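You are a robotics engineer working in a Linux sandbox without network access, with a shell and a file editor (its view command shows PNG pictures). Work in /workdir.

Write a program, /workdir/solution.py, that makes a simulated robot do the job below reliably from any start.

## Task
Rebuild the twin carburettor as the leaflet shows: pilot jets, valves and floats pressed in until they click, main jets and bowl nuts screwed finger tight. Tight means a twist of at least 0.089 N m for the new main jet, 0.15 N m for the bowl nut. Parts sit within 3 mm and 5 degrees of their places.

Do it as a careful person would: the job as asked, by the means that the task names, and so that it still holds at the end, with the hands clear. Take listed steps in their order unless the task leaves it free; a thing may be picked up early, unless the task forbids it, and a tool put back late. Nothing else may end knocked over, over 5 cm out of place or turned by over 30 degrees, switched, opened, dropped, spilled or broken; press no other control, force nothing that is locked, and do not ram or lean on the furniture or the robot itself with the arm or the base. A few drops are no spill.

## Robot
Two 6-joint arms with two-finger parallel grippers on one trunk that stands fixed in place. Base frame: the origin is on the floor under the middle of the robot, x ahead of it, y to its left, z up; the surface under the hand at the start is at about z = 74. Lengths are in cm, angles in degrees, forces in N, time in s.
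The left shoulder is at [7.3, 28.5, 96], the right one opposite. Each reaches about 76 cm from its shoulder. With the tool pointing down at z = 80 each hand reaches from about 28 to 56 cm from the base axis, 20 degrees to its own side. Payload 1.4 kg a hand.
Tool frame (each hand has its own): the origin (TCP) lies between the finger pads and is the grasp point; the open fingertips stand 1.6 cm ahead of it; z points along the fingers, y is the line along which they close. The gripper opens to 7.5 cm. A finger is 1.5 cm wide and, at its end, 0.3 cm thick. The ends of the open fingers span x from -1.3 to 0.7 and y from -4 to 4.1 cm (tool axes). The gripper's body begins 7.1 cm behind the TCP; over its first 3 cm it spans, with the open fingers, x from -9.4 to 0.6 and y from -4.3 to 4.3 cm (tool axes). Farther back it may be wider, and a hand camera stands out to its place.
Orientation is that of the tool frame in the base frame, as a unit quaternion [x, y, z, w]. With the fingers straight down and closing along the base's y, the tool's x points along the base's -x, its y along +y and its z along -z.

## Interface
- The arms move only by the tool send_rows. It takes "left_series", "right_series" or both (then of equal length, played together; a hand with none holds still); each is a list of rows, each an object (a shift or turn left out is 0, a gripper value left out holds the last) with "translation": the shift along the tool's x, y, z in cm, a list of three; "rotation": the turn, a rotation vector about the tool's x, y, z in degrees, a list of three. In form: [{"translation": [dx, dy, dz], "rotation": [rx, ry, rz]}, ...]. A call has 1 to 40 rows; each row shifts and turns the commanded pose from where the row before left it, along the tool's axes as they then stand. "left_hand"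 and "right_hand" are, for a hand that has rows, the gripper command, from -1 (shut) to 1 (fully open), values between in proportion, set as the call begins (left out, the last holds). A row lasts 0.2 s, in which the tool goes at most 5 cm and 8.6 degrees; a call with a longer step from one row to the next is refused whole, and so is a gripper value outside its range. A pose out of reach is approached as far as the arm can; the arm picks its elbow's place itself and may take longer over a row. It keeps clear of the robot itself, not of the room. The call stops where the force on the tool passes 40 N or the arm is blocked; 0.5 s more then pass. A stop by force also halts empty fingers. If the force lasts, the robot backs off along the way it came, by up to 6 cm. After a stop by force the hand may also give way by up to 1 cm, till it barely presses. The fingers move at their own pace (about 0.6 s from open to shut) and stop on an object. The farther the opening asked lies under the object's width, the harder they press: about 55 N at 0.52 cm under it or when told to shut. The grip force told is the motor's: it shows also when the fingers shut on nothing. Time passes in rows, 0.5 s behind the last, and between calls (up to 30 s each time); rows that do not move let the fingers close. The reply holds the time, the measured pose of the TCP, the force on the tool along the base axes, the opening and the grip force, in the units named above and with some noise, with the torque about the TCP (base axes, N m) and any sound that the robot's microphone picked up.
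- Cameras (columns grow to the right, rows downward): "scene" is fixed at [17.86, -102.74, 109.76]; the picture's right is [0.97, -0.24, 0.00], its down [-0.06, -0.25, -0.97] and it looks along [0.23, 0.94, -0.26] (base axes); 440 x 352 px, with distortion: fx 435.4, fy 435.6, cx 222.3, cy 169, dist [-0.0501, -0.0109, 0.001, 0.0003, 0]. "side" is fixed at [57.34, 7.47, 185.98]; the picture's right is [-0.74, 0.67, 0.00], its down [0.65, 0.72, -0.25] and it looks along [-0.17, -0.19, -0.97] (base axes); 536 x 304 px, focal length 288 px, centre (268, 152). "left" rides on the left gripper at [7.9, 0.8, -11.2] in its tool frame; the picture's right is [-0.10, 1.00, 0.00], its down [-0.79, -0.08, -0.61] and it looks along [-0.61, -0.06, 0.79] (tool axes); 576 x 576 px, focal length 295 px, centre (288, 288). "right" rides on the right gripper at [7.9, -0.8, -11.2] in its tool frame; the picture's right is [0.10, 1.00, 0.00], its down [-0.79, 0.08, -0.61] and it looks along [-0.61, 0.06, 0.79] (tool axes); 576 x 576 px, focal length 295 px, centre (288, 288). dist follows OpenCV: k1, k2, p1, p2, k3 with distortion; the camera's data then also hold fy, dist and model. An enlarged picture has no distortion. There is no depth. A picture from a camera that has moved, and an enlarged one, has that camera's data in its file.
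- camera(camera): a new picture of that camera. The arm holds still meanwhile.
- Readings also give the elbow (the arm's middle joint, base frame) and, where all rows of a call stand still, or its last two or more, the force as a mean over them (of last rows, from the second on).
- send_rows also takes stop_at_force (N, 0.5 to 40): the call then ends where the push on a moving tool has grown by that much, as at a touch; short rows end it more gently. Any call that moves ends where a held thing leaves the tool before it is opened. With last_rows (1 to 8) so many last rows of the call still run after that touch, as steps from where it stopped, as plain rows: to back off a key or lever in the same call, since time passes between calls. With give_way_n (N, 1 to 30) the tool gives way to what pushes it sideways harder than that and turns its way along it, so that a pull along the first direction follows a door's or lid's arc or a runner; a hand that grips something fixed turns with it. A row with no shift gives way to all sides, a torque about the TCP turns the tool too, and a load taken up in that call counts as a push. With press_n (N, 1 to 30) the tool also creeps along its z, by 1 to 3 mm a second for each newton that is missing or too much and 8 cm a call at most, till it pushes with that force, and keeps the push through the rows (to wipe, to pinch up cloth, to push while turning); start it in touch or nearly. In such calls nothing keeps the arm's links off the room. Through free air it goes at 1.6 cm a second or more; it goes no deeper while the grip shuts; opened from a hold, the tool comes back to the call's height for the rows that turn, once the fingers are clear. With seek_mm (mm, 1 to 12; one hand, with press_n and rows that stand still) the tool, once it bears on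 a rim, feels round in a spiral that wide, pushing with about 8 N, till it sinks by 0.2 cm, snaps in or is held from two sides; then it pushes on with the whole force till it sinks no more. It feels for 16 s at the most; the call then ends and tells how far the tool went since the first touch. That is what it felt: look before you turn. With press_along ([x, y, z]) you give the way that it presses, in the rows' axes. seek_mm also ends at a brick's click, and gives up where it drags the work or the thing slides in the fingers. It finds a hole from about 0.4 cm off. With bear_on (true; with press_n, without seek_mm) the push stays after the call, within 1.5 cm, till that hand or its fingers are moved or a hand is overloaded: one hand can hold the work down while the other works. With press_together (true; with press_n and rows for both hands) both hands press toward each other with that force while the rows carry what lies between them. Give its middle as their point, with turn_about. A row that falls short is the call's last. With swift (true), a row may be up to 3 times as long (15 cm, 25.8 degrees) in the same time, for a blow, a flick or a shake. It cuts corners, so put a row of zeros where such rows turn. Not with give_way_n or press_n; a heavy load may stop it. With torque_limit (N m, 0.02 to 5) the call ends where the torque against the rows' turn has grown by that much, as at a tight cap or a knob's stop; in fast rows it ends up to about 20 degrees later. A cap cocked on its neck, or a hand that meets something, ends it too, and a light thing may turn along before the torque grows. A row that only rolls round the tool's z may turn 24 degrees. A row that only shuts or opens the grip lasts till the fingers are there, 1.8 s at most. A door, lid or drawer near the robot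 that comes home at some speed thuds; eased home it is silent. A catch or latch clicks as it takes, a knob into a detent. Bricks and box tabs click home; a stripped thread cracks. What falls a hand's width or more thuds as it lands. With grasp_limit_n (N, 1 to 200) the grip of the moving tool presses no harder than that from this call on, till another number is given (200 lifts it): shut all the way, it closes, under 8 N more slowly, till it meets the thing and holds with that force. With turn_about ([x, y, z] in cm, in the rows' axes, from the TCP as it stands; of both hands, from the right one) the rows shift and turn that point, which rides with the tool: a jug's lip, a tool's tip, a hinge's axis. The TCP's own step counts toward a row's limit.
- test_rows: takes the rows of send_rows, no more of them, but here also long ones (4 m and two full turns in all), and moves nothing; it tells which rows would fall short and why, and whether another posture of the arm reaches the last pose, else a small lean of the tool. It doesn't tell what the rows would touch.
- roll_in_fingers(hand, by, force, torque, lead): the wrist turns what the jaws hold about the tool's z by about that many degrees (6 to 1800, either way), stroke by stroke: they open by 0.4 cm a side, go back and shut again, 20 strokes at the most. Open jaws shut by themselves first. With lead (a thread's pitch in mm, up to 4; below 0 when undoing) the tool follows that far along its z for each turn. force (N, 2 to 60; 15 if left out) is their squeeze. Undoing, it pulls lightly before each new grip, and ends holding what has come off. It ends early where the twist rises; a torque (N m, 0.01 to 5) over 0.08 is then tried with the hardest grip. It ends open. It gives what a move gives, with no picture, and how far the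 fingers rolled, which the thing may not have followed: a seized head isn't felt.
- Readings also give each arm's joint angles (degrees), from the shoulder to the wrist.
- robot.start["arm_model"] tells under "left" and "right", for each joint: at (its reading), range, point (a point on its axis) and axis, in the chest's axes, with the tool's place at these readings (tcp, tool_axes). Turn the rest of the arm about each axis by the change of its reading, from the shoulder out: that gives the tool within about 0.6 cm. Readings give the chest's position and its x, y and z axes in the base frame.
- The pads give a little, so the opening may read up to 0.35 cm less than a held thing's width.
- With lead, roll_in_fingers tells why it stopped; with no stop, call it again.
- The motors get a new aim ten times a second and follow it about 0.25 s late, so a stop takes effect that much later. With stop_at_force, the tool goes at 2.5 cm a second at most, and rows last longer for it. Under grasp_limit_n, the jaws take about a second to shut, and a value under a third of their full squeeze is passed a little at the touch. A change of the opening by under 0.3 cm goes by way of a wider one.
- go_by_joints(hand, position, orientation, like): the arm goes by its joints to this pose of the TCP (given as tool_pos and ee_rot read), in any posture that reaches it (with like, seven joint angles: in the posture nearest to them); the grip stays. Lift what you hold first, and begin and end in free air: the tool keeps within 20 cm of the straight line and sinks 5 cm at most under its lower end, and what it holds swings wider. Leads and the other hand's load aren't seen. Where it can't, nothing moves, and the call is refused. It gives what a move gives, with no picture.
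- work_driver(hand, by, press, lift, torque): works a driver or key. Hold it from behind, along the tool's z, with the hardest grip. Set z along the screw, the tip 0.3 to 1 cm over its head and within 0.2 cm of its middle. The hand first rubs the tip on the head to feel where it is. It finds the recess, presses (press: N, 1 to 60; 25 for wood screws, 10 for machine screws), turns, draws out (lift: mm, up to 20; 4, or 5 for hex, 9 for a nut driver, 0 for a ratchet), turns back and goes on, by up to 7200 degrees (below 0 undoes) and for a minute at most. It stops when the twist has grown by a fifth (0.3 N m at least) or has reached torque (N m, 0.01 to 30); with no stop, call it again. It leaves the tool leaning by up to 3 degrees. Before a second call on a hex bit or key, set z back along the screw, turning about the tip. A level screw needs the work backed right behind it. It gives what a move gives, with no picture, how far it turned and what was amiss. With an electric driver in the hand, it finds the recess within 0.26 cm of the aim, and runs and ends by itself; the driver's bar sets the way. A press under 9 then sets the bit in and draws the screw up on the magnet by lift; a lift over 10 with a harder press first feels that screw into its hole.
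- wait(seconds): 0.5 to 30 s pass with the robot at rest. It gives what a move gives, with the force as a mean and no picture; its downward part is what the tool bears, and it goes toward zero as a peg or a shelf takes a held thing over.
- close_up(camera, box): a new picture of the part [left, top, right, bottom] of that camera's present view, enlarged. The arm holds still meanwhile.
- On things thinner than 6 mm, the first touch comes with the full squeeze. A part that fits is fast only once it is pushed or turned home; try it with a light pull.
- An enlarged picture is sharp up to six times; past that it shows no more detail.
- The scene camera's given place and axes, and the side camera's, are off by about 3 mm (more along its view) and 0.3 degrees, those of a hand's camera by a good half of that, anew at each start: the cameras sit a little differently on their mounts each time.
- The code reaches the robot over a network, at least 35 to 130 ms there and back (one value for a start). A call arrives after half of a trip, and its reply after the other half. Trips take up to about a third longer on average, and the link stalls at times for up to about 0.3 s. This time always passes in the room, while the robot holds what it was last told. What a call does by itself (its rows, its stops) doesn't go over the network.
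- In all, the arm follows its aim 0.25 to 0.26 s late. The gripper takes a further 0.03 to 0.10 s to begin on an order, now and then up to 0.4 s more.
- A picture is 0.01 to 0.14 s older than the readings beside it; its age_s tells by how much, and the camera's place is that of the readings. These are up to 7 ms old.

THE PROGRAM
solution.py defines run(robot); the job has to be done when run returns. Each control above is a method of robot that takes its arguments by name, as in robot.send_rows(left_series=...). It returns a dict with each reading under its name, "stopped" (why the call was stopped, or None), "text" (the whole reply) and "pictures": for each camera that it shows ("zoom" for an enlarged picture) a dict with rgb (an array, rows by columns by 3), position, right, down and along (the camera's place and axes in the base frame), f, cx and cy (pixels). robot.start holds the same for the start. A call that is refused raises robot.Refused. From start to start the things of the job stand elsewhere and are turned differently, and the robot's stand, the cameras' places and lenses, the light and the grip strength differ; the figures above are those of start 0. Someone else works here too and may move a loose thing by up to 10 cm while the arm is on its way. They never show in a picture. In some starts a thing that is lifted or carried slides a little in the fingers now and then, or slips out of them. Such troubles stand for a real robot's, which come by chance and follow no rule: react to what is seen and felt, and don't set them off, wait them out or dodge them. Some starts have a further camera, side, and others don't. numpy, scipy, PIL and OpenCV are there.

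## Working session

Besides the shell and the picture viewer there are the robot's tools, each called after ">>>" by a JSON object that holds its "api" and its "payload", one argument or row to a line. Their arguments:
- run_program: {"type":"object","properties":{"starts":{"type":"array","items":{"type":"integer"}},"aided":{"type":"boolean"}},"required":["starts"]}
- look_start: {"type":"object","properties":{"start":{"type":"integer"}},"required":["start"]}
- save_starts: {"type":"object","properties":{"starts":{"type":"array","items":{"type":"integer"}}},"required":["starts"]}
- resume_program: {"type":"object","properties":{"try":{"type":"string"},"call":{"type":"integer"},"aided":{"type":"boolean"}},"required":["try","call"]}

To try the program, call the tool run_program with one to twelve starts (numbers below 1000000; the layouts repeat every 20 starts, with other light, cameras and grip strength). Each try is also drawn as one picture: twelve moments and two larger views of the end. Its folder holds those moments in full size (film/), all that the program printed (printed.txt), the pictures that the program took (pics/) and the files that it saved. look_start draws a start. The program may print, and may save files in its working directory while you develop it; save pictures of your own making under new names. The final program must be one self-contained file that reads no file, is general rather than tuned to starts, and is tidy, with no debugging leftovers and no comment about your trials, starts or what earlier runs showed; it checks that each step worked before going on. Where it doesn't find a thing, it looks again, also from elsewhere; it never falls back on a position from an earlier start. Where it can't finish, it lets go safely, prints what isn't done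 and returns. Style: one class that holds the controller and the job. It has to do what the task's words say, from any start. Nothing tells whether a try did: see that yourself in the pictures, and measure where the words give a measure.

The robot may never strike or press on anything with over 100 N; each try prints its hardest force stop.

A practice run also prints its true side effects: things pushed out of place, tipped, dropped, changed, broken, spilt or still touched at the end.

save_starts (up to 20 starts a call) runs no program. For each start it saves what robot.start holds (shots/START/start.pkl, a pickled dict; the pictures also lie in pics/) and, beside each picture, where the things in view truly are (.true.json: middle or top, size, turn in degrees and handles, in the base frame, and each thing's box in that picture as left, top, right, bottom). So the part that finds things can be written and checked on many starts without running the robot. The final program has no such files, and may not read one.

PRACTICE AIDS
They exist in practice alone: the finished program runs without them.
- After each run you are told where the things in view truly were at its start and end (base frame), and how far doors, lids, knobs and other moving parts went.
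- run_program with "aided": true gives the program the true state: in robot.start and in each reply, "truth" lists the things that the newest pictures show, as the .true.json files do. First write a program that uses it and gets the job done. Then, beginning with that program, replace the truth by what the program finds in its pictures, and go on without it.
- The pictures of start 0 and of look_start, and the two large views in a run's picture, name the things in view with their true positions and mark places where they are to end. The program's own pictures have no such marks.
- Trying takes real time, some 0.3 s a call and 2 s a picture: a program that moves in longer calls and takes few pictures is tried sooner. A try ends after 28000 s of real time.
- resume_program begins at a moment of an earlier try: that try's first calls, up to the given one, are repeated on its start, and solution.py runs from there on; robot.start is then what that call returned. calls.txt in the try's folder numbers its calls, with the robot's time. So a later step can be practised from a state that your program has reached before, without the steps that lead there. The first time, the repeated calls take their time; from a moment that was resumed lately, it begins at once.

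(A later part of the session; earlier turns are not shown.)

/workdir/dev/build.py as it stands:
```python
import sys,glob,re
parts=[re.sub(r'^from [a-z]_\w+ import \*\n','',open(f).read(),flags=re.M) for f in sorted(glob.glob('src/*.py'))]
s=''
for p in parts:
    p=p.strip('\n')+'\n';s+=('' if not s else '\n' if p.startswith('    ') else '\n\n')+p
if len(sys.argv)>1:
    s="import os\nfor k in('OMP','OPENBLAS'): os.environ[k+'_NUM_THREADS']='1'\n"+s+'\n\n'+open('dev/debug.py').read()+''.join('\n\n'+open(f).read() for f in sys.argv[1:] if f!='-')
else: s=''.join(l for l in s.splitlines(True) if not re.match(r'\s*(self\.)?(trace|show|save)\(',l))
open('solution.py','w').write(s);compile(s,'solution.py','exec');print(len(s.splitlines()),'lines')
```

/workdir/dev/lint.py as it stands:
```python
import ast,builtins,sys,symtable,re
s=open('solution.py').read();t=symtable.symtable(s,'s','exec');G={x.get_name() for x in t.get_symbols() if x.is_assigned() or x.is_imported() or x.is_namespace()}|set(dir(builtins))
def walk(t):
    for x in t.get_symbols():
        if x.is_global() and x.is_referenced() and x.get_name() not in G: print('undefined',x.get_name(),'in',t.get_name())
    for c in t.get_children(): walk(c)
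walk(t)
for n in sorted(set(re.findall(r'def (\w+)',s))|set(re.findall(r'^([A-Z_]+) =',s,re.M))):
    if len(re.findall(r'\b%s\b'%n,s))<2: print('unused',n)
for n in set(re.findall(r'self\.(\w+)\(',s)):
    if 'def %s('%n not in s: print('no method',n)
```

```bash
cd /workdir && cat src/i_handling.py src/j_job.py
```

```text
    # ------------------------------------------------------------ keeping track of things

    def others(self, *apart):
        return [thing for thing in self.things if not any(thing is one for one in apart)]

    def loose(self, kind):
        return [thing for thing in self.things if thing.kind is kind and thing.chamber is None]

    def fitted(self, kind, chamber):
        return next((thing for thing in self.things if thing.kind is kind and thing.chamber == chamber), None)

    def lose(self, part, how):
        self.things = self.others(part)
        raise RuntimeError(f"the {part.kind.name} {how}")

    def seat_of(self, kind, chamber):
        return self.carb.pose @ CHAMBERS[chamber] @ kind.seat

    def own_seat(self, part):
        """The seat of a part that is in its chamber, turned about its axis as the part is."""
        return twisted_like(part.kind, self.seat_of(part.kind, part.chamber), part.pose)

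    def large_seated(self, *apart):
        """The large parts on the carburettor, and the shape of its chambers with them."""
        large = [thing for thing in self.others(*apart) if thing.chamber is not None and not thing.kind.lying]
        return large, assembly(tuple((thing.kind.name, thing.chamber) for thing in large))

    def move_carb(self, pose):
        change = pose @ inverse(self.carb.pose)
        self.carb.pose = pose
        for thing in self.things:
            if thing.chamber is not None:
                thing.pose = change @ thing.pose

    def search(self, wanted, attempt):
        """Looks over the bench for the things of the job, and then closely at doubtful spots for those still missing."""
        self.use(None)
        views = self.survey(min(attempt, 1))
        if self.carb is None:
            self.calibrate(views)
        self.show("survey", views)
        for view in views:
            prepare(view)
        self.things = [thing for thing in self.things
                       if thing.kind.seat is None and thing.kind is not TRAY or thing.pose[2, 3] > BENCH + RIM - 2]
        if self.carb:
            found = [one for one in find_large(Record(**{**vars(CARB), "shape": self.large_seated()[1]}), views, self.things[:1])
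                     if one.proof > 0.42 and one.pose[:3, 0] @ self.carb.pose[:3, 0] > 0]
            self.move_carb(max(found, key=lambda one: one.proof, default=self.carb).pose)
        spots = find_things(views, self.things)
        del views
        self.trace("FOUND", [kind.name for kind in missing(self.things)], np.round(spots[:8], 1).tolist())
        self.carb = next((thing for thing in self.things if thing.kind is CARB), None)
        if self.carb is None:
            raise RuntimeError("the carburettor is not to be seen")
        self.outdated = False
        ranks = [rank + 5 * sum(length(spot - old) < 1.5 for old in self.inspected) for rank, spot in enumerate(spots)]
        spots = [spots[i] for i in np.argsort(ranks)[:8 + 4 * attempt]]
        nooks = [apply(self.carb.pose @ at, (x, y, -0.3)) for at in CHAMBERS for x in (-1.7, 1.7) for y in (-2.2, 0, 2)]
        for count, spot in enumerate(spots[:8] + nooks * (attempt % 2) + spots[8:]):
            lacking = any(kind.lying and (count < 8 or kind is wanted) for kind in missing(self.things))
            if lacking and vacant(self.things, spot, 0.15):
                self.inspect(spot)
        self.save("search")

    def go_and_see(self, point, turned):
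        """Brings a hand's camera near the point; gives that arm, or None where there is no such place."""
        vantage = best_vantage(self.arms.values(), self.things, point, turned)
        if vantage:
            self.travel(self.use(vantage.hand), vantage.tool, 7.5)
        return vantage and self.arms[vantage.hand]

    def inspect(self, spot):
        """Looks at the spot from two sides, and takes note of a small part that stands or lies there."""
        views = [self.look(arm, spot, 9) for turned in (-45, 45) if (arm := self.go_and_see(spot, turned))]
        found = find_closely(spot, views, self.things) if views else []
        self.show("inspect", views, spot, found)
        admit(found, [], self.things, 0.56)
        self.inspected += [spot] if vacant(self.things, spot, 0.15) else []

    def locate(self, arm, part, radius):
        """Looks for a resting part within radius of where it is thought to be.

        Tells whether it is there, or None where that place is out of sight.
        """
        kind, middle = part.kind, middle_of(part)
        view, screens = self.look(arm, middle, kind.size + 2 * radius), screens_near(self.others(part), middle)
        if not in_sight(kind, part.pose, view, screens):
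            self.trace("out of sight")
            return None
        found = find_again(part, view, radius, screens)
        self.show("locate", view, looks(kind, part.pose), part.pose, found)
        if not proved(kind, found, view):
            return False
        part.pose = squared(kind, found.pose)
        return True

    def locate_boards(self, arm, point):
        """Measures the pose of a board that is close to the point."""
        for board in self.loose(TRAY):
            if clearance(TRAY.shape, board.pose, [point], 4) < 4 and (view := self.look(arm, point, 18)):
                found = fit(TRAY.shape, board.pose, [view], [0.3, 0.3, 0.1, 0.1, 0.1, 1], np.geomspace(0.6, 0.1, 6),
                            screens_near(self.others(board), point))
                self.show("board", view, TRAY.shape, board.pose, found)
                if found.share > 0.3:
                    board.pose = found.pose

    def locate_carb(self, arm, chamber, width, *unproved):
        """Measures the carburettor's pose from the edges of its chambers and of the large parts on them."""
        middle, (large, shape) = (self.carb.pose @ CHAMBERS[chamber])[:3, 3], self.large_seated(*unproved)
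        screens = screens_near(self.others(self.carb, arm.held, *large), middle)
        if arm.held:
            screens.append((arm.held.kind.shape, arm.tool @ arm.held.grip, 0.05))
        level = shift(*middle[:2], BENCH + RIM) @ turn("z", heading(self.carb.pose[:3, 0]))
        for reach, yaws, size in ((0.8, (0,), width), (3, range(-6, 7, 2), max(width, 24))):
            view = self.look(arm, middle, size)
            found = match(shape, [level @ turn("z", yaw) @ inverse(CHAMBERS[chamber]) for yaw in yaws], view, reach,
                          [0.3, 0.3, 0.2, 0.4, 0.4, 1], screens)
            self.show("carb", view, shape, self.carb.pose, found)
            if found.share > 0.4:
                self.move_carb(found.pose)
                return
        self.outdated = True
        raise RuntimeError("the carburettor is not where it was")

    def locate_held(self, arm):
        """Measures how the part lies in the fingers, unless other things hide it."""
        part, kind = arm.held, arm.held.kind
        middle = apply(arm.tool @ part.grip, kind.middle)
        screens = screens_near(self.others(part), middle)
        for radius, least in ((0.64, 0.5), (2.0, 0.4)) if arm.opening > part.width / 2 else ():
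            view = self.look(arm, middle, kind.size + 2 * radius + 0.3)
            if not in_sight(kind, view.tool @ part.grip, view, screens):
                return
            found = find_held(part, view, radius, screens)
            self.show("held", view, kind.shape, view.tool @ part.grip, found)
            if found.share > least and proved(kind, found, view):
                part.grip = twisted_like(kind, inverse(view.tool) @ found.pose, part.grip)
                return
        raise RuntimeError(f"the {kind.name} is not seen in the hand")

    # ------------------------------------------------------------ handling

    def travel(self, arm, goal, opening=None):
        poses = route(arm, eased(arm, goal), self.others(arm.held), max(arm.opening, opening or 0))
        self.send(arm, poses, opening, rest=2)

    def use(self, hand):
        """Parks the other arm and gives this one."""
        for arm in self.arms.values():
            parked = self.outlook(arm, *PARKED)
            if arm.hand != hand and length(arm.tool[:3, 3] - parked[:3, 3]) > 6:
                self.travel(arm, parked)
        return self.arms.get(hand)

    def arm_at_work(self):
        return min(self.arms.values(), key=lambda arm: length((arm.tool - self.carb.pose)[:3, 3]))

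    def settle(self, arm, goal, tolerance, depth=0.2):
        """Small moves until the pads or the held part's pins are within tolerance (cm) sideways and depth in height.

        Each move lands a little at random, so the demand is eased from one to the next.
        """
        marks, wound = marks_of(arm), np.zeros(6)
        for attempt in itertools.count():
            errors, ease = apply(goal, marks) - apply(arm.tool, marks), 0.015 * max(0, attempt - 1)
            if length(errors[:, :2]).max() < tolerance + ease and abs(errors[:, 2]).max() < depth + ease:
                self.trace("settled", attempt, errors[0])
                return
            if attempt > 12 or length((forward(arm.hand, arm.joints + wound) - arm.read)[:3, 3]) > 2:
                arm.command = arm.joints + wound
                self.trace("held up", attempt, errors[0], self.reading[arm.hand + "_contact_force"], np.degrees(wound))
                raise RuntimeError("something holds the hand up")
            aim = eased(arm, nudged(arm.tool, offset(arm.tool, goal) * (0.85 if attempt else 1)))
            self.send(arm, [aim], pace=0.6)
            wound += read_joints(arm.hand, arm.trim, aim, arm.swing) - arm.joints

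    def pick(self, arm, part, carry):
        """Takes the part up as planned; tells False where it has to be planned anew."""
        take, station, planned = carry.take, carry.start, part.pose
        hold = inverse(planned) @ take.tool
        clear = apply(planned, part.kind.shape.corners)[:, 2].max() - apply(take.tool, TIP)[:, 2].min() + 0.4
        self.travel(arm, raised(take.tool, station.lift), free_opening(station, take))
        there = self.locate(arm, part, 1.5)
        if there is None:
            raise RuntimeError(f"the {part.kind.name} is out of the hand's sight")
        if not there:
            self.lose(part, "is not where it was")
        if take.room < 0.5 and part.pose[2, 3] < BENCH + 2:
            self.locate_boards(arm, middle_of(part))
            station.scene = surroundings(self.others(part), middle_of(part), 28)
        if not alike(planned, part.pose, 0.7, 10) or room_at(station, take, part.pose @ hold) < min(0, take.room - 0.15):
            return False
        for height in (clear, 0.25):
            self.settle(arm, raised(part.pose @ hold, height), 0.1, 0.25)
        if self.locate(arm, part, 0.6) is False:
            raise RuntimeError(f"the {part.kind.name} is not seen between the fingers")
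        self.settle(arm, part.pose @ hold, 0.06, 0.08)
        if part.kind.lying:
            self.send(arm, [], take.width + 0.1 if arm.opening > take.width + 0.45 else None, rest=1)
            self.settle(arm, part.pose @ hold, 0.18, 0.15)
        if part.kind is GASKET and (short := apply(hold, TIP)[:, 2].min()) > -0.05:
            self.send(arm, [raised(part.pose @ hold, -0.1 - short)], pace=0.2, rest=2, load=1.5)
            self.trace("tips down", short, self.reading[arm.hand + "_contact_force"])
        self.grasp(arm, part, take.grip.width, part.kind.squeeze)
        self.send(arm, [raised(arm.tool, station.lift)], pace=0.8)
        return True

    def grasp(self, arm, part, width, force):
        """Shuts the fingers, which centre and straighten the part and turn a hexagon's flats to themselves."""
        grip = inverse(arm.tool) @ part.pose
        if part.kind.lying and abs(grip[1, 2]) < 0.7:
            grip = aimed(grip, unit(grip[:3, 2] * [1, 0, 1]))
            grip = grip @ turn("z", heading(grip[1]) - 90)
        aside = apply(grip, part.kind.middle)[1]
        grip[1, 3] -= aside if abs(aside) < width else 0
        part.grip, part.width = grip, width
        self.send(arm, [], 0, rest=1, grasp_limit_n=force)
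        self.trace("shut", arm.opening, self.reading[arm.hand + "_gripper_force"], apply(inverse(part.grip), PAD))
        if not 0.8 * width - 0.1 < arm.opening < min(1.2 * width, width + 0.4):
            self.send(arm, [], max(width, arm.opening) + 0.5, rest=1)
            raise RuntimeError(f"the fingers missed the {part.kind.name}")
        arm.held = part

    def let_go(self, arm, spare, lift):
        """Opens the fingers and draws them up. Where they jam, it tries other openings, and at last lifts the part out."""
        part, tool = arm.held, arm.tool
        part.pose = squared(part.kind, tool @ part.grip)
        for pull, less in ((0.5, 0), (1, 0.06), (1.5, -0.06)):
            self.send(arm, [], part.width + spare - less, rest=1, grasp_limit_n=30)
            self.send(arm, [raised(tool, lift)], pace=0.6, rest=1, load=-pull)
            self.trace("rose", arm.tool[:3, 3] - tool[:3, 3], arm.opening)
            if arm.tool[2, 3] > tool[2, 3] + 0.6 * lift:
                arm.held = None
                return
        self.send(arm, [tool], 0, pace=0.6, grasp_limit_n=part.kind.squeeze)
        if not part.kind.twist:
            part.chamber = None
            for pull in range(2, 15, 2):
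                if arm.tool[2, 3] < tool[2, 3] + 0.7:
                    self.send(arm, [raised(tool, 1)], pace=0.3, rest=1, load=-pull)
        raise RuntimeError(f"the fingers jam beside the {part.kind.name}")

    def bring(self, arm, station_at, pose):
        """Carries the held part until it hangs over the pose, however it lies or slides in the fingers."""
        part = arm.held
        for looked in range(5):
            station = station_at([arm], self.others(part), part.kind, pose, part)
            way = best_way(station, (arm.hand, 0))
            if way.cost == math.inf and looked:
                raise RuntimeError(f"the {part.kind.name} lies awkwardly in the fingers")
            if way.cost < math.inf:
                self.trace("bring", way.cost, way.room, np.degrees(backward(arm.hand, way.tool)).round())
                start, goal = arm.tool, raised(way.tool, station.lift)
                if not alike(start, goal, 0.6, 4):
                    self.travel(arm, goal)
                if looked and alike(start, goal, 1.2, 12):
                    return
            self.locate_held(arm)
        raise RuntimeError(f"the {part.kind.name} keeps sliding in the fingers")

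    def over(self, arm, pose, height):
        """The tool pose that holds the part that high over the pose, or over the nearest one that looks the same."""
        grip = arm.held.grip
        return raised(twisted_like(arm.held.kind, pose, arm.tool @ grip) @ inverse(grip), height)

    def height_over(self, arm, pose):
        pins = arm.held.kind.pins
        return float((apply(arm.tool @ arm.held.grip, pins) - apply(pose, pins))[:, 2].mean())

    def lower(self, arm, pose, height, most):
< truncated lines 272-294 >
....values(), self.others(board), TRAY, board.pose)
        way = cheapest_way(station)
        if way.cost == math.inf or self.board_slid:
            self.lose(part, "cannot be brought to its seat")
        arm = self.use(way.arm.hand)
        self.travel(arm, raised(way.tool, station.lift), free_opening(station, way))
        self.settle(arm, way.tool, 0.4, 0.5)
        self.send(arm, [], 0, rest=1, grasp_limit_n=25)
        self.board_slid = True
        self.attempt(lambda: self.send(arm, [shift(*move) @ arm.tool], pace=0.25))
        self.send(arm, [], way.width + 0.8, rest=1)
        self.send(arm, [raised(arm.tool, station.lift)], pace=0.8)
        board.pose = shift(*move) @ board.pose
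        self.search(part.kind, 0)

    # ------------------------------------------------------------ fitting

    def insert(self, arm, chamber):
        """Sets the held part into its seat or onto its thread, trying a little aside where it stands on a rim."""
        kind, self.clicks[self.step] = arm.held.kind, False
        self.locate_carb(arm, chamber, kind.outlook + 3)
        seat = self.seat_of(kind, chamber)
        self.settle(arm, self.over(arm, seat, self.height_over(arm, seat) - 0.3), 0.15, 0.5)
        asides = np.vstack([circle(0, 0, 2), circle(0.12, 0, 4)[[2, 0, 1, 3]], circle(0.22, 0, 6)])
        for aside in apply(turn("z", heading(arm.tool[:3, 1]) - 90), asides):
            self.settle(arm, self.over(arm, shift(*aside) @ self.seat_of(kind, chamber), kind.entry + 0.5), 0.12)
            self.locate_carb(arm, chamber, kind.outlook)
            seat = shift(*aside) @ self.seat_of(kind, chamber)
            self.settle(arm, self.over(arm, seat, kind.entry + 0.25), 0.05)
            self.trace("hover", self.rel(arm, seat))
            if self.lower(arm, seat, kind.entry - kind.sink, 3.5) and self.push_home(arm, seat):
                return
            self.send(arm, [raised(arm.tool, kind.entry + 0.9 - self.height_over(arm, seat))], pace=0.5, rest=1)
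            self.locate_held(arm)
        raise RuntimeError(f"the {kind.name} does not go in")

    def push_home(self, arm, seat):
        """Takes a part that has entered down to its stop, and tells whether it got there.

        One that has to click is pushed harder until it does, and again if it pops out as the hand eases off.
        """
        kind = arm.held.kind
        if kind is GASKET:
            self.lower(arm, seat, 0.4, 1)
        for kept in (0, 2.5, 4):
            for force in range(4, kind.push + 1, 3) if kind.push else () if kind is GASKET else (0, 3):
                self.send(arm, [self.over(arm, seat, kind.thread)], pace=0.3, rest=3, load=force)
                self.trace("press", force, self.rel(arm, seat))
                if self.clicked:
                    break
            clicked, down = self.clicked, self.height_over(arm, seat) + GIVE * kind.push < 0.3
            self.send(arm, [arm.tool], pace=0.5, load=kept)
            if self.clicked or not clicked:
                break
        return self.clicked or down or not kind.push

    def check_seated(self, arm, part):
        """Sees that the part sits in its place, looking from elsewhere too before it concludes that it doesn't.

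        One that merely stands too high stays assigned to its chamber; one that is farther off counts as loose again.
        """
        kind, chamber, error, part.done = part.kind, part.chamber, None, False
        top = apply(self.own_seat(part), (0, 0, kind.height + 0.05 if kind.lying else 4.5))
        for turned in (None, -45, 45, -75, 75):
            arm = arm if turned is None else self.go_and_see(top, turned)
            if arm:
                self.locate_carb(arm, chamber, kind.outlook + 3, part)
                part.pose = seat = self.own_seat(part)
                if self.locate(arm, part, 0.8) and part.pose[2, 3] > seat[2, 3] - 0.35:
                    error = offset(seat @ shift(*kind.middle), part.pose @ shift(*kind.middle))
                    self.trace("SEATED?", error)
                    if length(error[:3]) < 0.3 and length(error[3:5]) < 5:
                        part.pose, part.done = seat, self.clicked or not kind.push
                        return
        if error is None:
            self.lose(part, "is not seen in its place")
        part.pose = nudged(self.own_seat(part) @ shift(*kind.middle), error) @ shift(*-kind.middle)
        part.chamber = chamber if length(error[:2]) < 0.3 and length(error[3:5]) < 8 else None
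        self.clicks[kind.name, chamber] = False
        raise RuntimeError(f"the {kind.name} does not sit in its place")

    def press_again(self, part):
        """Grips a part that stands too high in its seat and pushes it home once more; gives the arm that holds it."""
        kind = part.kind
        station = seat_station(self.arms.values(), self.others(part), kind, self.own_seat(part))
        way = cheapest_way(station)
        if way.cost == math.inf:
            raise RuntimeError(f"no hand has room to press the {kind.name}")
        arm, hold, proud = self.use(way.arm.hand), inverse(station.pose) @ way.tool, (part.pose - station.pose)[2, 3]
        self.travel(arm, raised(way.tool, station.lift), way.width + max(0.35, kind.release))
        for height, tolerance in ((0.9, 0.12), (0, 0.07)):
            self.locate_carb(arm, part.chamber, kind.outlook + 3, part)
            self.settle(arm, raised(self.own_seat(part) @ hold, proud + height), tolerance, tolerance + 0.03)
        if not self.attempt(self.grasp, arm, part, way.width, kind.squeeze):
            self.lose(part, "is not felt in its seat")
        self.push_home(arm, self.own_seat(part))
        return arm

    def take_head(self, part):
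        """Grips a part that stands on its thread, where the hand has the longest stroke before it."""
        kind, seat = part.kind, self.own_seat(part)
        part.pose = raised(seat, np.clip(part.pose[2, 3] - seat[2, 3], 0, kind.thread))
        plan = best_strokes(self.arms.values(), self.others(part), kind, part.pose)
        if plan.hand is None:
            raise RuntimeError(f"no hand has room to turn the {kind.name}")
        arm = self.use(plan.hand)
        self.travel(arm, raised(plan.tool, 1.6), kind.holds[0].width + 1.2)
        for height, tolerance in ((0.3, 0.15), (0, 0.07)):
            if not self.locate(arm, part, 0.6):
                raise RuntimeError(f"the {kind.name} is not seen on its thread")
            yaw = heading(arm.tool[:3, 1]) - 90 - heading(part.pose[:3, 0])
            hold = hold_pose(kind, kind.holds[0], yaw - wrap(yaw, 60), plan.pitch)
            self.settle(arm, raised(part.pose @ hold, height), tolerance, tolerance + 0.03)
        self.grasp(arm, part, kind.holds[0].width, 50)
        return arm

    def stroke(self, arm):
        """Turns the held part clockwise as far as the arm can; tells by how much, and if it bore its full twist.

        The joints' friction sets the stop by torque off early, so the last degrees are made in steps, each read at rest.
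        """
        twist, axis = arm.held.kind.twist, aimed(arm.tool @ arm.held.grip, UP)
        start, torques = self.over(arm, axis, 0), [0, 0, 0]
        span = spin_range(arm, start, axis, -1, surroundings(self.others(arm.held), axis[:3, 3], 25), arm.opening)
        self.send(arm, [start], load=2)
        turned = span
        if not self.send(arm, [spun(start, axis, -degrees) for degrees in range(5, span + 1, 5)], load=2, torque_limit=twist):
            turned = wrap(heading(start[:3, 1]) - heading(arm.tool[:3, 1]) - 90) + 90
            while turned < span and np.mean(torques[-3:]) < twist:
                turned += 3
                self.send(arm, [spun(start, axis, -turned)], rest=2, load=2)
                torques.append(min(self.reading[arm.hand + "_ft_torque"][2], 1.25 * twist))
                self.trace("tighten", turned, self.reading[arm.hand + "_ft_torque"][2], arm.opening)
        self.trace("stroke", span, wrap(heading(start[:3, 1]) - heading(arm.tool[:3, 1]) - 90) + 90, self.rel(arm, self.seat_of(arm.held.kind, arm.held.chamber)))
        self.send(arm, [arm.tool])
        return turned, np.mean(torques[-3:]) >= twist

    def screw(self, arm):
        """Screws the held part, which stands on its thread, tight; gives the arm that made the last stroke.

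        The threads take over two turns, so a part that is tight sooner has to prove so again in a fresh grip.
        """
        part, total, tight = arm.held, 0, False
        for _ in range(30):
            was_tight, (turned, tight) = tight, self.stroke(arm)
            total += turned
            self.let_go(arm, 1.2, 1.6)
            if tight and (was_tight or total > 900):
                return arm
            arm = self.take_head(part)
        raise RuntimeError(f"the {part.kind.name} does not get tight")
    # ------------------------------------------------------------ the job

    def next_carry(self, kind, chamber):
        """The part to move next for this step, its carry, and whether that ends at the seat.

        Of two parts, each goes where it is the easier to bring. Where no grip gets at either, room is made first.
        """
        def chain(part, to, relays):
            return best_chain(self.arms.values(), self.others(part), part, self.seat_of(kind, to), relays)

        def trouble(part, to):
            distance = length((part.pose - self.seat_of(kind, to))[:3, 3])
            return min(40, chain(part, to, 0).cost) + distance / 20 - 100 * (distance < 5 and to == chamber)

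        parts = self.loose(kind)
        if len(parts) > 1:
            parts.sort(key=lambda part: trouble(part, chamber) - trouble(part, 1 - chamber))
        for part in parts:
            if carries := chain(part, chamber, 3).carries:
                self.show("plan", part, carries)
                return part, carries[0], len(carries) == 1
        obstacle = find_obstacle(self.arms.values(), self.others(part), part, self.seat_of(kind, chamber))
        self.trace("OBSTACLE", obstacle and obstacle.kind.name)
        if obstacle and obstacle.kind is TRAY:
            self.slide_away(obstacle, part)
            raise RuntimeError(f"a board was in the way of the {kind.name}")
        carry = obstacle and best_removal(self.arms.values(), self.others(obstacle), obstacle, middle_of(part))
        if not carry:
            self.lose(part, "cannot be brought to its seat")
        return obstacle, carry, False

    def fetch(self, kind, chamber):
        """Brings a part of that kind over its seat; gives the arm that holds it."""
        for _ in range(8):
            part, carry, last = self.next_carry(kind, chamber)
            arm = self.use(carry.hand)
            if not self.pick(arm, part, carry):
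                continue
            self.bring(arm, seat_station if last else rest_station, carry.end.pose)
            if last:
                return arm
            self.put_down(arm, carry.end.pose)
        raise RuntimeError(f"the {kind.name} does not get to its seat")

    def install(self, kind, chamber):
        part = self.fitted(kind, chamber)
        if part is None:
            arm = self.fetch(kind, chamber)
            part = arm.held
            self.insert(arm, chamber)
            part.chamber = chamber
        elif kind.twist:
            arm = self.take_head(part)
        else:
            arm = None if self.clicked else self.press_again(part)
        if kind.twist:
            arm = self.screw(arm)
        elif arm:
            self.let_go(arm, kind.release, 3)
        self.check_seated(arm, part)
        if kind is VALVE:
            self.check_seated(self.arm_at_work(), self.fitted(TUBE, chamber))

    def free_hand(self, arm):
        """After a failure: draws the hand up, and sets what it still holds down on a free spot."""
        part = arm.held
        arm.mishaps.append(arm.tool)
        self.send(arm, [arm.tool], rest=8)
        if part and arm.opening < part.width / 2:
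            arm.held, self.things = None, self.others(part) if part.chamber is None else self.things
        elif part and (part.chamber is not None or arm.opening > part.width):
            self.let_go(arm, part.kind.release, 2)
        self.send(arm, [forward(arm.hand, within_reach(arm.hand, raised(arm.tool, 3)))], pace=0.8)
        if arm.held:
            self.attempt(self.locate_held, arm)
            station, way = best_refuge(arm, self.others(part))
            self.travel(arm, raised(way.tool, station.lift))
            self.put_down(arm, station.pose, by_feel=True)

    def free_hands(self):
        """Tells whether both hands could be emptied and drawn clear."""
        return all([any(self.attempt(self.free_hand, arm) for _ in range(3))
                    for arm in self.arms.values() if arm.held or arm.tool[2, 3] < BENCH + RIM + 8])

    def attempt(self, step, *arguments):
        """Tells whether the step worked out."""
        try:
            step(*arguments)
        except (RuntimeError, self.robot.Refused) as failure:
            print("Setback:", failure)
            self.trace("SETBACK", failure)
            return False
        return True

    def do_step(self, kind, chamber, attempt):
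        """Installs a part; it looks over the bench first where none is known, and now and then after a setback."""
        self.trace("=====", kind.name, chamber, attempt)
        self.step, count = (kind.name, chamber), sum(thing.kind is kind for thing in self.things)
        if self.outdated or attempt % 3 == 2 or count < (2 if attempt else chamber + 1):
            self.search(kind, attempt)
        if self.loose(kind) or self.fitted(kind, chamber):
            self.install(kind, chamber)
        else:
            self.look_in_seat(kind, chamber)
        self.save(kind, chamber)

    def look_in_seat(self, kind, chamber):
        """A part that is nowhere on the bench may be in its seat after all."""
        part = Record(kind=kind, pose=self.seat_of(kind, chamber), chamber=chamber, done=False)
        self.things.append(part)
        self.check_seated(None, part)
        part.done &= not kind.twist

    def steps_left(self):
        return [step for step in itertools.product(LEAFLET_ORDER, (0, 1)) if not getattr(self.fitted(*step), "done", False)]

    def rebuild(self):
        attempts = collections.Counter()
        while left := self.steps_left():
            kind, chamber = left[0]
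            attempt = attempts[kind.name, chamber]
            attempts[kind.name, chamber] += 1
            if attempt == 10 or not (self.attempt(self.do_step, kind, chamber, attempt) or self.free_hands()):
                break
        if not any(arm.held for arm in self.arms.values()):
            self.attempt(self.use, None)
        print("Not done: " + ", ".join(f"{HANDS[chamber]} {kind.name}" for kind, chamber in left) if left
              else "The carburettor is rebuilt.")


def run(robot):
    Rebuilder(robot).rebuild()
```

```bash
cd /workdir && python dev/build.py dev/x_full.py; python dev/lint.py; rm -rf src_038; cp -r src src_038; df -h /workdir | tail -1; free -m
```

```text
2406 lines
unused __getattr__
unused from_truth
unused yaw_of
/dev/vda        252G   10G   72G  13% /
               total        used        free      shared  buff/cache   available
Mem:            3984         407        3304          13         552        3577
Swap:              0           0           0
```

>>> {"api": "run_program", "payload": {
  "starts": [63,64,69,78,85,87,92,93,97],
  "aided": true
}}

```text
start 63: the program ran to its end; ended at 2505 s after 1486 calls; force stops 0; side effects: none; picture: runs/038_start63/film.png
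truly, at the start (base frame, cm): twin carburettor middle [54.0, -10.7, 80.2], turned -97.0 degrees; emulsion tube middle [37.5, 4.2, 76.4], turned 42.0 degrees; bowl gasket middle [52.8, 9.0, 75.9], turned -90.0 degrees; carburettor bowl middle [56.8, 25.3, 76.3], turned -166.0 degrees; emulsion tube middle [40.9, -8.8, 75.6], turned -144.0 degrees; bowl gasket middle [52.8, -41.0, 75.9], turned -90.0 degrees; carburettor bowl middle [53.2, -28.9, 76.5], turned 104.0 degrees; new main jet middle [37.2, 16.2, 77.5], turned -90.0 degrees; new pilot jet middle [45.7, 16.8, 75.9], turned -95.0 degrees; float valve middle [49.0, 14.6, 75.7], turned 140.0 degrees; carburettor float middle [44.6, 31.5, 75.2], turned -170.0 degrees; bowl nut middle [44.0, 21.1, 76.7], turned -121.0 degrees; new main jet middle [37.2, -33.8, 77.5], turned -90.0 degrees; new pilot jet middle [39.8, -43.9, 75.9], turned 35.0 degrees; float valve middle [44.3, -36.6, 75.7], turned -57.0 degrees; carburettor float middle [36.1, -18.2, 75.2], turned 157.0 degrees
truly, at the end (base frame, cm): twin carburettor middle [54.0, -10.8, 80.2], turned -97.0 degrees; emulsion tube middle [54.7, -5.3, 85.7], turned -15.0 degrees; bowl gasket middle [54.8, -5.3, 84.9], turned -98.0 degrees; carburettor bowl middle [54.7, -5.3, 86.7], turned -98.0 degrees; bowl gasket middle [53.2, -16.2, 84.9], turned -98.0 degrees; carburettor bowl middle [53.2, -16.2, 86.7], turned 82.0 degrees; new main jet middle [54.7, -5.3, 87.4], turned -45.0 degrees; new pilot jet middle [52.9, -5.1, 85.3], turned -127.0 degrees; float valve middle [56.4, -5.5, 84.9], turned 168.0 degrees; carburettor float middle [55.0, -5.3, 85.2], turned -97.0 degrees; bowl nut middle [54.7, -5.3, 87.7], turned 116.0 degrees; carburettor float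 middle [53.5, -16.2, 85.2], turned -98.0 degrees; bowl nut middle [53.3, -16.2, 87.7], turned -60.0 degrees; fallen leaf middle [35.5, 44.2, 74.2], turned -125.0 degrees; fallen leaf middle [42.0, 53.0, 74.2], turned 153.0 degrees; carburettor parts board middle [47.0, -36.0, 75.7], turned -90.0 degrees
Setback: the float is not where it was
Setback: stopped in row 8 (right hand): the held thing left the tool; the commanded pose is now the measured one
Setback: the bowl nut is not where it was
The carburettor is rebuilt.

start 64: the program ran to its end; ended at 2038 s after 1148 calls; force stops 0; side effects: none; picture: runs/038_start64/film.png
truly, at the start (base frame, cm): twin carburettor middle [30.8, -6.3, 80.2], turned -23.0 degrees; emulsion tube middle [30.3, 6.2, 75.6], turned 155.0 degrees; bowl gasket middle [37.1, 13.7, 75.9], turned -89.0 degrees; carburettor bowl middle [36.9, 23.7, 76.5], turned -89.0 degrees; emulsion tube middle [18.2, -40.1, 75.6], turned -47.0 degrees; bowl gasket middle [37.8, -36.0, 75.9], turned -90.0 degrees; carburettor bowl middle [41.0, -24.3, 76.5], turned -21.0 degrees; new main jet middle [21.4, 20.7, 77.5], turned -89.0 degrees; new pilot jet middle [18.9, 12.6, 75.1], turned 95.0 degrees; float valve middle [35.0, 30.2, 74.9], turned 38.0 degrees; carburettor float middle [26.3, 21.2, 76.0], turned -176.0 degrees; bowl nut middle [26.6, 9.4, 76.7], turned 83.0 degrees; new main jet middle [22.2, -28.8, 77.5], turned -90.0 degrees; new pilot jet middle [25.0, -37.8, 75.9], turned -47.0 degrees; float valve middle [21.2, -45.8, 74.9], turned 48.0 degrees; carburettor float middle [35.3, -44.0, 75.5], turned 171.0 degrees
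truly, at the end (base frame, cm): twin carburettor middle [30.8, -6.3, 80.2], turned -23.0 degrees; bowl gasket middle [25.8, -4.2, 84.9], turned 157.0 degrees; carburettor bowl middle [25.8, -4.2, 86.7], turned 156.0 degrees; emulsion tube middle [35.8, -8.5, 85.7], turned -43.0 degrees; bowl gasket middle [35.8, -8.6, 84.9], turned -23.0 degrees; carburettor bowl middle [35.9, -8.6, 86.7], turned -24.0 degrees; new main jet middle [25.8, -4.2, 87.4], turned -23.0 degrees; new pilot jet middle [35.1, -10.2, 85.3], turned -34.0 degrees; carburettor float middle [25.9, -3.9, 85.2], turned -23.0 degrees; bowl nut middle [25.8, -4.2, 87.7], turned 74.0 degrees; new pilot jet middle [25.0, -5.8, 85.3], turned 25.0 degrees; float valve middle [36.5, -7.0, 84.9], turned 54.0 degrees; carburettor float middle [36.0, -8.3, 85.2], turned -23.0 degrees; bowl nut middle [35.9, -8.5, 87.7], turned 133.0 degrees; carburettor parts board middle [32.0, -31.0, 75.7], turned -90.0 degrees; carburettor parts board middle [33.9, 18.8, 75.7], turned -89.0 degrees
Setback: something holds the hand up
Setback: a board was in the way of the pilot jet
Setback: the float valve is not where it was
The carburettor is rebuilt.

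start 69: the program ran to its end; ended at 1574 s after 952 calls; force stops 0; side effects: cb gasket0 is still touched; picture: runs/038_start69/film.png
truly, at the start (base frame, cm): twin carburettor middle [39.8, 3.4, 80.2], turned -177.0 degrees; emulsion tube middle [30.3, 13.6, 76.7], turned -109.0 degrees; bowl gasket middle [47.7, 17.3, 75.9], turned -92.0 degrees; carburettor bowl middle [41.9, 40.1, 75.7], turned -40.0 degrees; emulsion tube middle [29.2, -16.0, 75.6], turned 96.0 degrees; bowl gasket middle [47.8, -31.0, 75.9], turned -90.0 degrees; carburettor bowl middle [47.6, -11.8, 76.2], turned 60.0 degrees; new main jet middle [32.4, 25.1, 77.5], turned -92.0 degrees; new pilot jet middle [26.7, 19.6, 75.1], turned -52.0 degrees; float valve middle [36.8, 28.8, 75.7], turned -1.0 degrees; carburettor float middle [49.1, 24.7, 76.0], turned 85.0 degrees; bowl nut middle [37.4, 23.9, 76.7], turned 23.0 degrees; new main jet middle [32.2, -23.8, 77.5], turned -90.0 degrees; new pilot jet middle [36.7, -6.0, 75.1], turned 140.0 degrees; float valve middle [37.4, -25.6, 75.7], turned 51.0 degrees; carburettor float middle [31.2, -38.0, 75.6], turned 103.0 degrees
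truly, at the end (base frame, cm): twin carburettor middle [39.9, 3.4, 80.2], turned -177.0 degrees; emulsion tube middle [45.3, 3.7, 85.7], turned -129.0 degrees; bowl gasket middle [44.8, 8.5, 81.0], turned -171.0 degrees; carburettor bowl middle [41.9, 40.1, 75.7], turned -40.0 degrees; emulsion tube middle [34.4, 3.2, 85.7], turned 100.0 degrees; bowl gasket middle [45.5, 3.6, 85.5], turned 2.0 degrees; carburettor bowl middle [47.6, -11.8, 76.2], turned 60.0 degrees; new main jet middle [45.3, 3.7, 87.4], turned -122.0 degrees; new pilot jet middle [34.3, 5.0, 85.3], turned -8.0 degrees; carburettor float middle [45.4, 3.4, 85.2], turned -177.0 degrees; bowl nut middle [37.4, 23.9, 76.7], turned 23.0 degrees; new main jet middle [34.4, 3.2, 87.4], turned 4.0 degrees; new pilot jet middle [45.3, 5.5, 85.3], turned 156.0 degrees; float valve middle [45.4, 2.0, 84.8], turned -157.0 degrees; carburettor float middle [34.4, 2.9, 85.2], turned -177.0 degrees; bowl nut middle [30.9, -7.3, 75.9], turned 146.0 degrees
Setback: stopped in row 20 (left hand): the held thing left the tool; the commanded pose is now the measured one
Setback: the gasket does not sit in its place
Setback: the gasket does not sit in its place
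Setback: the gasket does not sit in its place
Setback: the gasket cannot be brought to its seat
Setback: something holds the hand up
Setback: something holds the hand up

start 78: the program ran to its end; ended at 953 s after 573 calls; force stops 0; side effects: none; picture: runs/038_start78/film.png
truly, at the start (base frame, cm): twin carburettor middle [42.6, -10.9, 80.2], turned -87.0 degrees; emulsion tube middle [26.7, -7.9, 75.6], turned -46.0 degrees; bowl gasket middle [43.3, 8.5, 75.9], turned -91.0 degrees; carburettor bowl middle [46.8, 20.2, 76.5], turned -58.0 degrees; emulsion tube middle [32.8, -0.8, 75.6], turned 93.0 degrees; bowl gasket middle [42.8, -41.0, 75.9], turned -90.0 degrees; carburettor bowl middle [42.8, -31.0, 76.5], turned -90.0 degrees; new main jet middle [27.8, 15.9, 77.5], turned -91.0 degrees; new pilot jet middle [32.0, 12.6, 75.9], turned 166.0 degrees; float valve middle [35.0, 15.3, 75.7], turned 62.0 degrees; carburettor float middle [33.5, 32.5, 75.2], turned -99.0 degrees; bowl nut middle [22.1, 21.6, 75.9], turned -139.0 degrees; new main jet middle [27.2, -33.8, 77.5], turned -90.0 degrees; new pilot jet middle [27.4, -24.5, 75.1], turned -34.0 degrees; float valve middle [23.6, -44.9, 74.9], turned -5.0 degrees; carburettor float middle [24.7, -17.0, 75.2], turned 130.0 degrees
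truly, at the end (base frame, cm): twin carburettor middle [42.6, -10.9, 80.2], turned -87.0 degrees; emulsion tube middle [42.8, -16.4, 85.7], turned -50.0 degrees; bowl gasket middle [43.3, 8.5, 75.9], turned -91.0 degrees; carburettor bowl middle [46.8, 20.2, 76.5], turned -58.0 degrees; emulsion tube middle [42.3, -5.4, 85.7], turned 70.0 degrees; bowl gasket middle [42.8, -41.0, 75.9], turned -90.0 degrees; carburettor bowl middle [42.8, -31.0, 76.5], turned -90.0 degrees; new main jet middle [42.3, -5.4, 87.4], turned -34.0 degrees; new pilot jet middle [40.5, -5.5, 85.3], turned 162.0 degrees; carburettor float middle [42.1, 36.2, 75.2], turned -87.0 degrees; bowl nut middle [22.1, 21.6, 75.9], turned -139.0 degrees; carburettor float middle [42.5, -5.4, 85.2], turned -87.0 degrees; bowl nut middle [36.2, -51.3, 75.9], turned 145.0 degrees; carburettor leaflet middle [65.0, -1.0, 87.3], turned -90.0 degrees; carburettor parts board middle [37.5, 13.6, 75.7], turned -91.0 degrees; carburettor parts board middle [37.0, -36.0, 75.7], turned -90.0 degrees
Setback: the float is not where it was

start 85: the program ran to its end; ended at 1810 s after 1158 calls; force stops 0; side effects: none; picture: runs/038_start85/film.png
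truly, at the start (base frame, cm): twin carburettor middle [47.5, -9.8, 80.2], turned -83.0 degrees; emulsion tube middle [31.7, 26.6, 75.6], turned -132.0 degrees; bowl gasket middle [47.8, 9.0, 75.9], turned -90.0 degrees; carburettor bowl middle [51.8, 24.1, 76.4], turned -179.0 degrees; emulsion tube middle [37.4, -13.7, 75.6], turned 171.0 degrees; bowl gasket middle [48.8, -40.6, 75.9], turned -94.0 degrees; carburettor bowl middle [50.5, -27.7, 76.5], turned 100.0 degrees; new main jet middle [32.2, 16.2, 77.5], turned -90.0 degrees; new pilot jet middle [38.8, 27.9, 75.1], turned 147.0 degrees; float valve middle [36.6, -3.3, 74.9], turned -7.0 degrees; carburettor float middle [38.1, 19.0, 76.0], turned -90.0 degrees; bowl nut middle [31.3, -12.9, 75.9], turned 104.0 degrees; new main jet middle [33.6, -32.4, 77.5], turned -94.0 degrees; new pilot jet middle [26.4, -33.3, 75.1], turned 152.0 degrees; float valve middle [38.3, -50.9, 74.9], turned -17.0 degrees; carburettor float middle [39.6, -30.0, 76.0], turned -94.0 degrees
truly, at the end (base frame, cm): twin carburettor middle [47.4, -9.8, 80.2], turned -83.0 degrees; emulsion tube middle [46.8, -4.3, 85.7], turned -117.0 degrees; bowl gasket middle [46.8, -4.3, 84.9], turned -83.0 degrees; carburettor bowl middle [46.8, -4.3, 86.7], turned 96.0 degrees; emulsion tube middle [48.1, -15.3, 85.7], turned 68.0 degrees; bowl gasket middle [48.0, -15.2, 84.9], turned -83.0 degrees; carburettor bowl middle [48.1, -15.2, 86.7], turned 96.0 degrees; new main jet middle [46.8, -4.3, 87.4], turned -26.0 degrees; new pilot jet middle [45.0, -4.5, 85.3], turned 166.0 degrees; float valve middle [48.5, -4.1, 84.9], turned -47.0 degrees; carburettor float middle [47.0, -4.3, 85.2], turned -83.0 degrees; bowl nut middle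 [46.8, -4.3, 87.7], turned 13.0 degrees; new main jet middle [48.1, -15.3, 87.4], turned -14.0 degrees; new pilot jet middle [46.3, -15.5, 85.3], turned 146.0 degrees; carburettor float middle [48.3, -15.2, 85.2], turned -83.0 degrees; bowl nut middle [48.1, -15.3, 87.7], turned 75.0 degrees
Setback: dropped on purpose
The carburettor is rebuilt.

start 87: the program ran to its end; ended at 1812 s after 1088 calls; force stops 0; side effects: none; picture: runs/038_start87/film.png
truly, at the start (base frame, cm): twin carburettor middle [41.0, -6.0, 80.2], turned -90.0 degrees; emulsion tube middle [32.2, 10.4, 76.4], turned -70.0 degrees; bowl gasket middle [42.8, 14.0, 75.9], turned -90.0 degrees; carburettor bowl middle [33.0, 30.5, 76.3], turned 82.0 degrees; emulsion tube middle [35.5, -25.1, 76.4], turned -136.0 degrees; bowl gasket middle [42.8, -36.0, 75.9], turned -90.0 degrees; carburettor bowl middle [46.5, -24.7, 76.5], turned 149.0 degrees; new main jet middle [27.2, 21.2, 77.5], turned -90.0 degrees; new pilot jet middle [46.2, 7.3, 75.1], turned -138.0 degrees; float valve middle [22.9, 20.3, 74.9], turned 72.0 degrees; carburettor float middle [27.4, 5.1, 75.2], turned -168.0 degrees; bowl nut middle [34.4, 19.1, 76.7], turned -107.0 degrees; new main jet middle [27.2, -28.8, 77.5], turned -90.0 degrees; new pilot jet middle [42.0, -42.1, 75.1], turned 106.0 degrees; float valve middle [22.4, -29.2, 74.9], turned 61.0 degrees; carburettor float middle [38.5, -49.5, 75.2], turned 135.0 degrees
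truly, at the end (base frame, cm): twin carburettor middle [41.0, -6.0, 80.2], turned -90.0 degrees; emulsion tube middle [41.0, -0.5, 85.7], turned -79.0 degrees; bowl gasket middle [41.0, -0.5, 84.9], turned -90.0 degrees; carburettor bowl middle [41.0, -0.5, 86.7], turned 90.0 degrees; emulsion tube middle [41.0, -11.5, 85.7], turned -153.0 degrees; bowl gasket middle [40.9, -11.5, 84.9], turned -90.0 degrees; carburettor bowl middle [41.0, -11.5, 86.7], turned 90.0 degrees; new main jet middle [41.0, -0.5, 87.4], turned -39.0 degrees; new pilot jet middle [39.2, -0.5, 85.3], turned -162.0 degrees; float valve middle [42.7, -0.5, 84.9], turned 117.0 degrees; carburettor float middle [41.2, -0.5, 85.2], turned -90.0 degrees; bowl nut middle [41.0, -0.5, 87.7], turned -173.0 degrees; new main jet middle [41.0, -11.5, 87.4], turned 93.0 degrees; new pilot jet middle [39.2, -11.5, 85.3], turned -139.0 degrees; float valve middle [42.7, -11.5, 84.9], turned 22.0 degrees; carburettor float middle [41.3, -11.5, 85.2], turned -90.0 degrees
Setback: stopped in row 1 (left hand): the held thing left the tool; the commanded pose is now the measured one
Setback: dropped on purpose
The carburettor is rebuilt.

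start 92: the program ran to its end; ended at 2905 s after 1292 calls; force stops 0; side effects: cb valve1 is still touched; picture: runs/038_start92/film.png
truly, at the start (base frame, cm): twin carburettor middle [41.3, -14.3, 80.2], turned -93.0 degrees; emulsion tube middle [23.0, -11.9, 75.6], turned -53.0 degrees; bowl gasket middle [42.8, 4.0, 75.9], turned -90.0 degrees; carburettor bowl middle [42.6, 23.5, 76.2], turned -178.0 degrees; emulsion tube middle [21.0, -39.2, 75.6], turned 174.0 degrees; bowl gasket middle [42.8, -46.0, 75.9], turned -90.0 degrees; carburettor bowl middle [27.6, -22.9, 75.7], turned 170.0 degrees; new main jet middle [27.2, 11.2, 77.5], turned -90.0 degrees; new pilot jet middle [30.3, 3.0, 75.2], turned -70.0 degrees; float valve middle [28.0, -3.3, 74.9], turned -81.0 degrees; carburettor float middle [27.8, 21.2, 75.5], turned 2.0 degrees; bowl nut middle [35.8, 28.7, 75.9], turned -113.0 degrees; new main jet middle [27.2, -38.8, 77.5], turned -90.0 degrees; new pilot jet middle [39.0, -28.9, 75.1], turned 7.0 degrees; float valve middle [36.7, -40.6, 75.7], turned -173.0 degrees; carburettor float middle [42.2, -35.2, 76.0], turned 121.0 degrees
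truly, at the end (base frame, cm): twin carburettor middle [41.3, -14.3, 80.2], turned -93.0 degrees; emulsion tube middle [41.7, -8.8, 85.7], turned -68.0 degrees; bowl gasket middle [42.5, 4.0, 75.9], turned -91.0 degrees; carburettor bowl middle [42.6, 23.5, 76.2], turned -179.0 degrees; emulsion tube middle [41.0, -19.8, 85.7], turned 170.0 degrees; bowl gasket middle [42.8, -46.0, 75.9], turned -90.0 degrees; carburettor bowl middle [27.6, -22.9, 75.7], turned 170.0 degrees; new main jet middle [27.0, 11.3, 77.5], turned -91.0 degrees; new pilot jet middle [39.8, -8.7, 85.3], turned 91.0 degrees; float valve middle [43.6, -8.7, 85.3], turned -130.0 degrees; carburettor float middle [27.7, 21.3, 75.5], turned 0.0 degrees; bowl nut middle [35.8, 28.7, 75.9], turned -113.0 degrees; new main jet middle [27.2, -38.8, 77.5], turned -90.0 degrees; new pilot jet middle [39.2, -19.7, 85.3], turned 132.0 degrees; float valve middle [43.4, -9.0, 86.9], turned -91.0 degrees; carburettor float middle [42.2, -35.2, 76.0], turned 121.0 degrees
Setback: stopped in row 6 (right hand): the held thing left the tool; the commanded pose is now the measured one
Setback: something holds the hand up
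Setback: something holds the hand up
Setback: something holds the hand up
Setback: something holds the hand up
Setback: stopped in row 23 (right hand): the held thing left the tool; the commanded pose is now the measured one
Setback: something holds the hand up

start 93: the program ran to its end; ended at 1461 s after 941 calls; force stops 0; side effects: none; picture: runs/038_start93/film.png
truly, at the start (base frame, cm): twin carburettor middle [42.2, -0.8, 80.2], turned -88.0 degrees; emulsion tube middle [29.6, 22.8, 76.4], turned 140.0 degrees; bowl gasket middle [42.8, 19.0, 75.9], turned -90.0 degrees; carburettor bowl middle [43.6, 35.1, 76.4], turned -167.0 degrees; emulsion tube middle [27.9, -40.3, 75.6], turned -113.0 degrees; bowl gasket middle [41.1, -30.3, 75.9], turned -85.0 degrees; carburettor bowl middle [40.2, -20.3, 76.5], turned -85.0 degrees; new main jet middle [27.2, 26.2, 77.5], turned -90.0 degrees; new pilot jet middle [24.7, 12.4, 75.1], turned -112.0 degrees; float valve middle [36.5, 34.9, 74.9], turned -167.0 degrees; carburettor float middle [26.7, 40.4, 75.2], turned -96.0 degrees; bowl nut middle [27.6, 6.4, 75.9], turned -72.0 degrees; new main jet middle [25.0, -24.5, 77.5], turned -85.0 degrees; new pilot jet middle [35.5, -39.1, 75.1], turned 143.0 degrees; float valve middle [30.7, -29.6, 75.7], turned -83.0 degrees; carburettor float middle [25.7, -0.1, 75.2], turned 107.0 degrees
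truly, at the end (base frame, cm): twin carburettor middle [42.2, -0.8, 80.2], turned -88.0 degrees; emulsion tube middle [42.1, 4.7, 85.7], turned 157.0 degrees; bowl gasket middle [42.1, 4.7, 84.9], turned -88.0 degrees; carburettor bowl middle [42.1, 4.7, 86.7], turned 92.0 degrees; bowl gasket middle [42.4, -6.3, 84.9], turned -88.0 degrees; carburettor bowl middle [42.5, -6.3, 86.7], turned -88.0 degrees; new main jet middle [42.0, 4.7, 87.4], turned -32.0 degrees; new pilot jet middle [40.2, 4.6, 85.3], turned -105.0 degrees; float valve middle [43.7, 4.8, 84.9], turned -161.0 degrees; carburettor float middle [42.3, 4.7, 85.2], turned -88.0 degrees; bowl nut middle [42.0, 4.7, 87.7], turned -51.0 degrees; carburettor float middle [42.7, -6.3, 85.2], turned -88.0 degrees; bowl nut middle [42.4, -6.3, 87.7], turned -171.0 degrees; fallen leaf middle [25.5, 54.2, 74.2], turned -125.0 degrees; fallen leaf middle [32.0, 63.0, 74.2], turned 153.0 degrees; carburettor parts board middle [34.9, -25.8, 75.7], turned -85.0 degrees
The carburettor is rebuilt.

start 97: the program ran to its end; ended at 2232 s after 1406 calls; force stops 0; side effects: none; picture: runs/038_start97/film.png
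truly, at the start (base frame, cm): twin carburettor middle [53.8, 3.6, 80.2], turned -109.0 degrees; emulsion tube middle [49.1, 43.8, 75.6], turned 9.0 degrees; bowl gasket middle [52.8, 24.0, 75.9], turned -90.0 degrees; carburettor bowl middle [40.2, 49.1, 75.7], turned -174.0 degrees; emulsion tube middle [55.7, -13.0, 76.4], turned 168.0 degrees; bowl gasket middle [52.8, -26.0, 75.9], turned -90.0 degrees; carburettor bowl middle [40.1, -40.2, 75.7], turned -145.0 degrees; new main jet middle [37.2, 31.2, 77.5], turned -90.0 degrees; new pilot jet middle [33.9, 33.1, 75.1], turned -146.0 degrees; float valve middle [33.1, 28.5, 74.9], turned -79.0 degrees; carburettor float middle [35.7, 14.4, 75.2], turned -172.0 degrees; bowl nut middle [37.0, 7.4, 75.9], turned -157.0 degrees; new main jet middle [37.2, -18.8, 77.5], turned -90.0 degrees; new pilot jet middle [33.2, 7.6, 75.1], turned -116.0 degrees; float valve middle [32.6, -25.8, 74.5], turned 92.0 degrees; carburettor float middle [34.9, -1.1, 75.2], turned -173.0 degrees
truly, at the end (base frame, cm): twin carburettor middle [52.5, 5.0, 80.2], turned -101.0 degrees; emulsion tube middle [53.6, 10.3, 85.7], turned -12.0 degrees; bowl gasket middle [53.7, 10.3, 84.9], turned -101.0 degrees; carburettor bowl middle [53.7, 10.4, 86.7], turned 78.0 degrees; emulsion tube middle [51.5, -0.4, 85.7], turned 157.0 degrees; bowl gasket middle [51.5, -0.4, 84.9], turned -101.0 degrees; carburettor bowl middle [51.5, -0.4, 86.7], turned -102.0 degrees; new main jet middle [53.6, 10.3, 87.4], turned 111.0 degrees; new pilot jet middle [51.9, 10.7, 85.3], turned 128.0 degrees; carburettor float middle [53.9, 10.3, 85.2], turned -102.0 degrees; bowl nut middle [53.6, 10.3, 87.7], turned -126.0 degrees; new pilot jet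 middle [49.7, -0.1, 85.3], turned -129.0 degrees; float valve middle [53.1, -0.8, 84.9], turned 141.0 degrees; carburettor float middle [51.7, -0.5, 85.2], turned -102.0 degrees; bowl nut middle [51.5, -0.4, 87.7], turned -79.0 degrees; fallen leaf middle [35.5, 59.2, 74.2], turned -125.0 degrees
Setback: the carburettor is not where it was
The carburettor is rebuilt.
```

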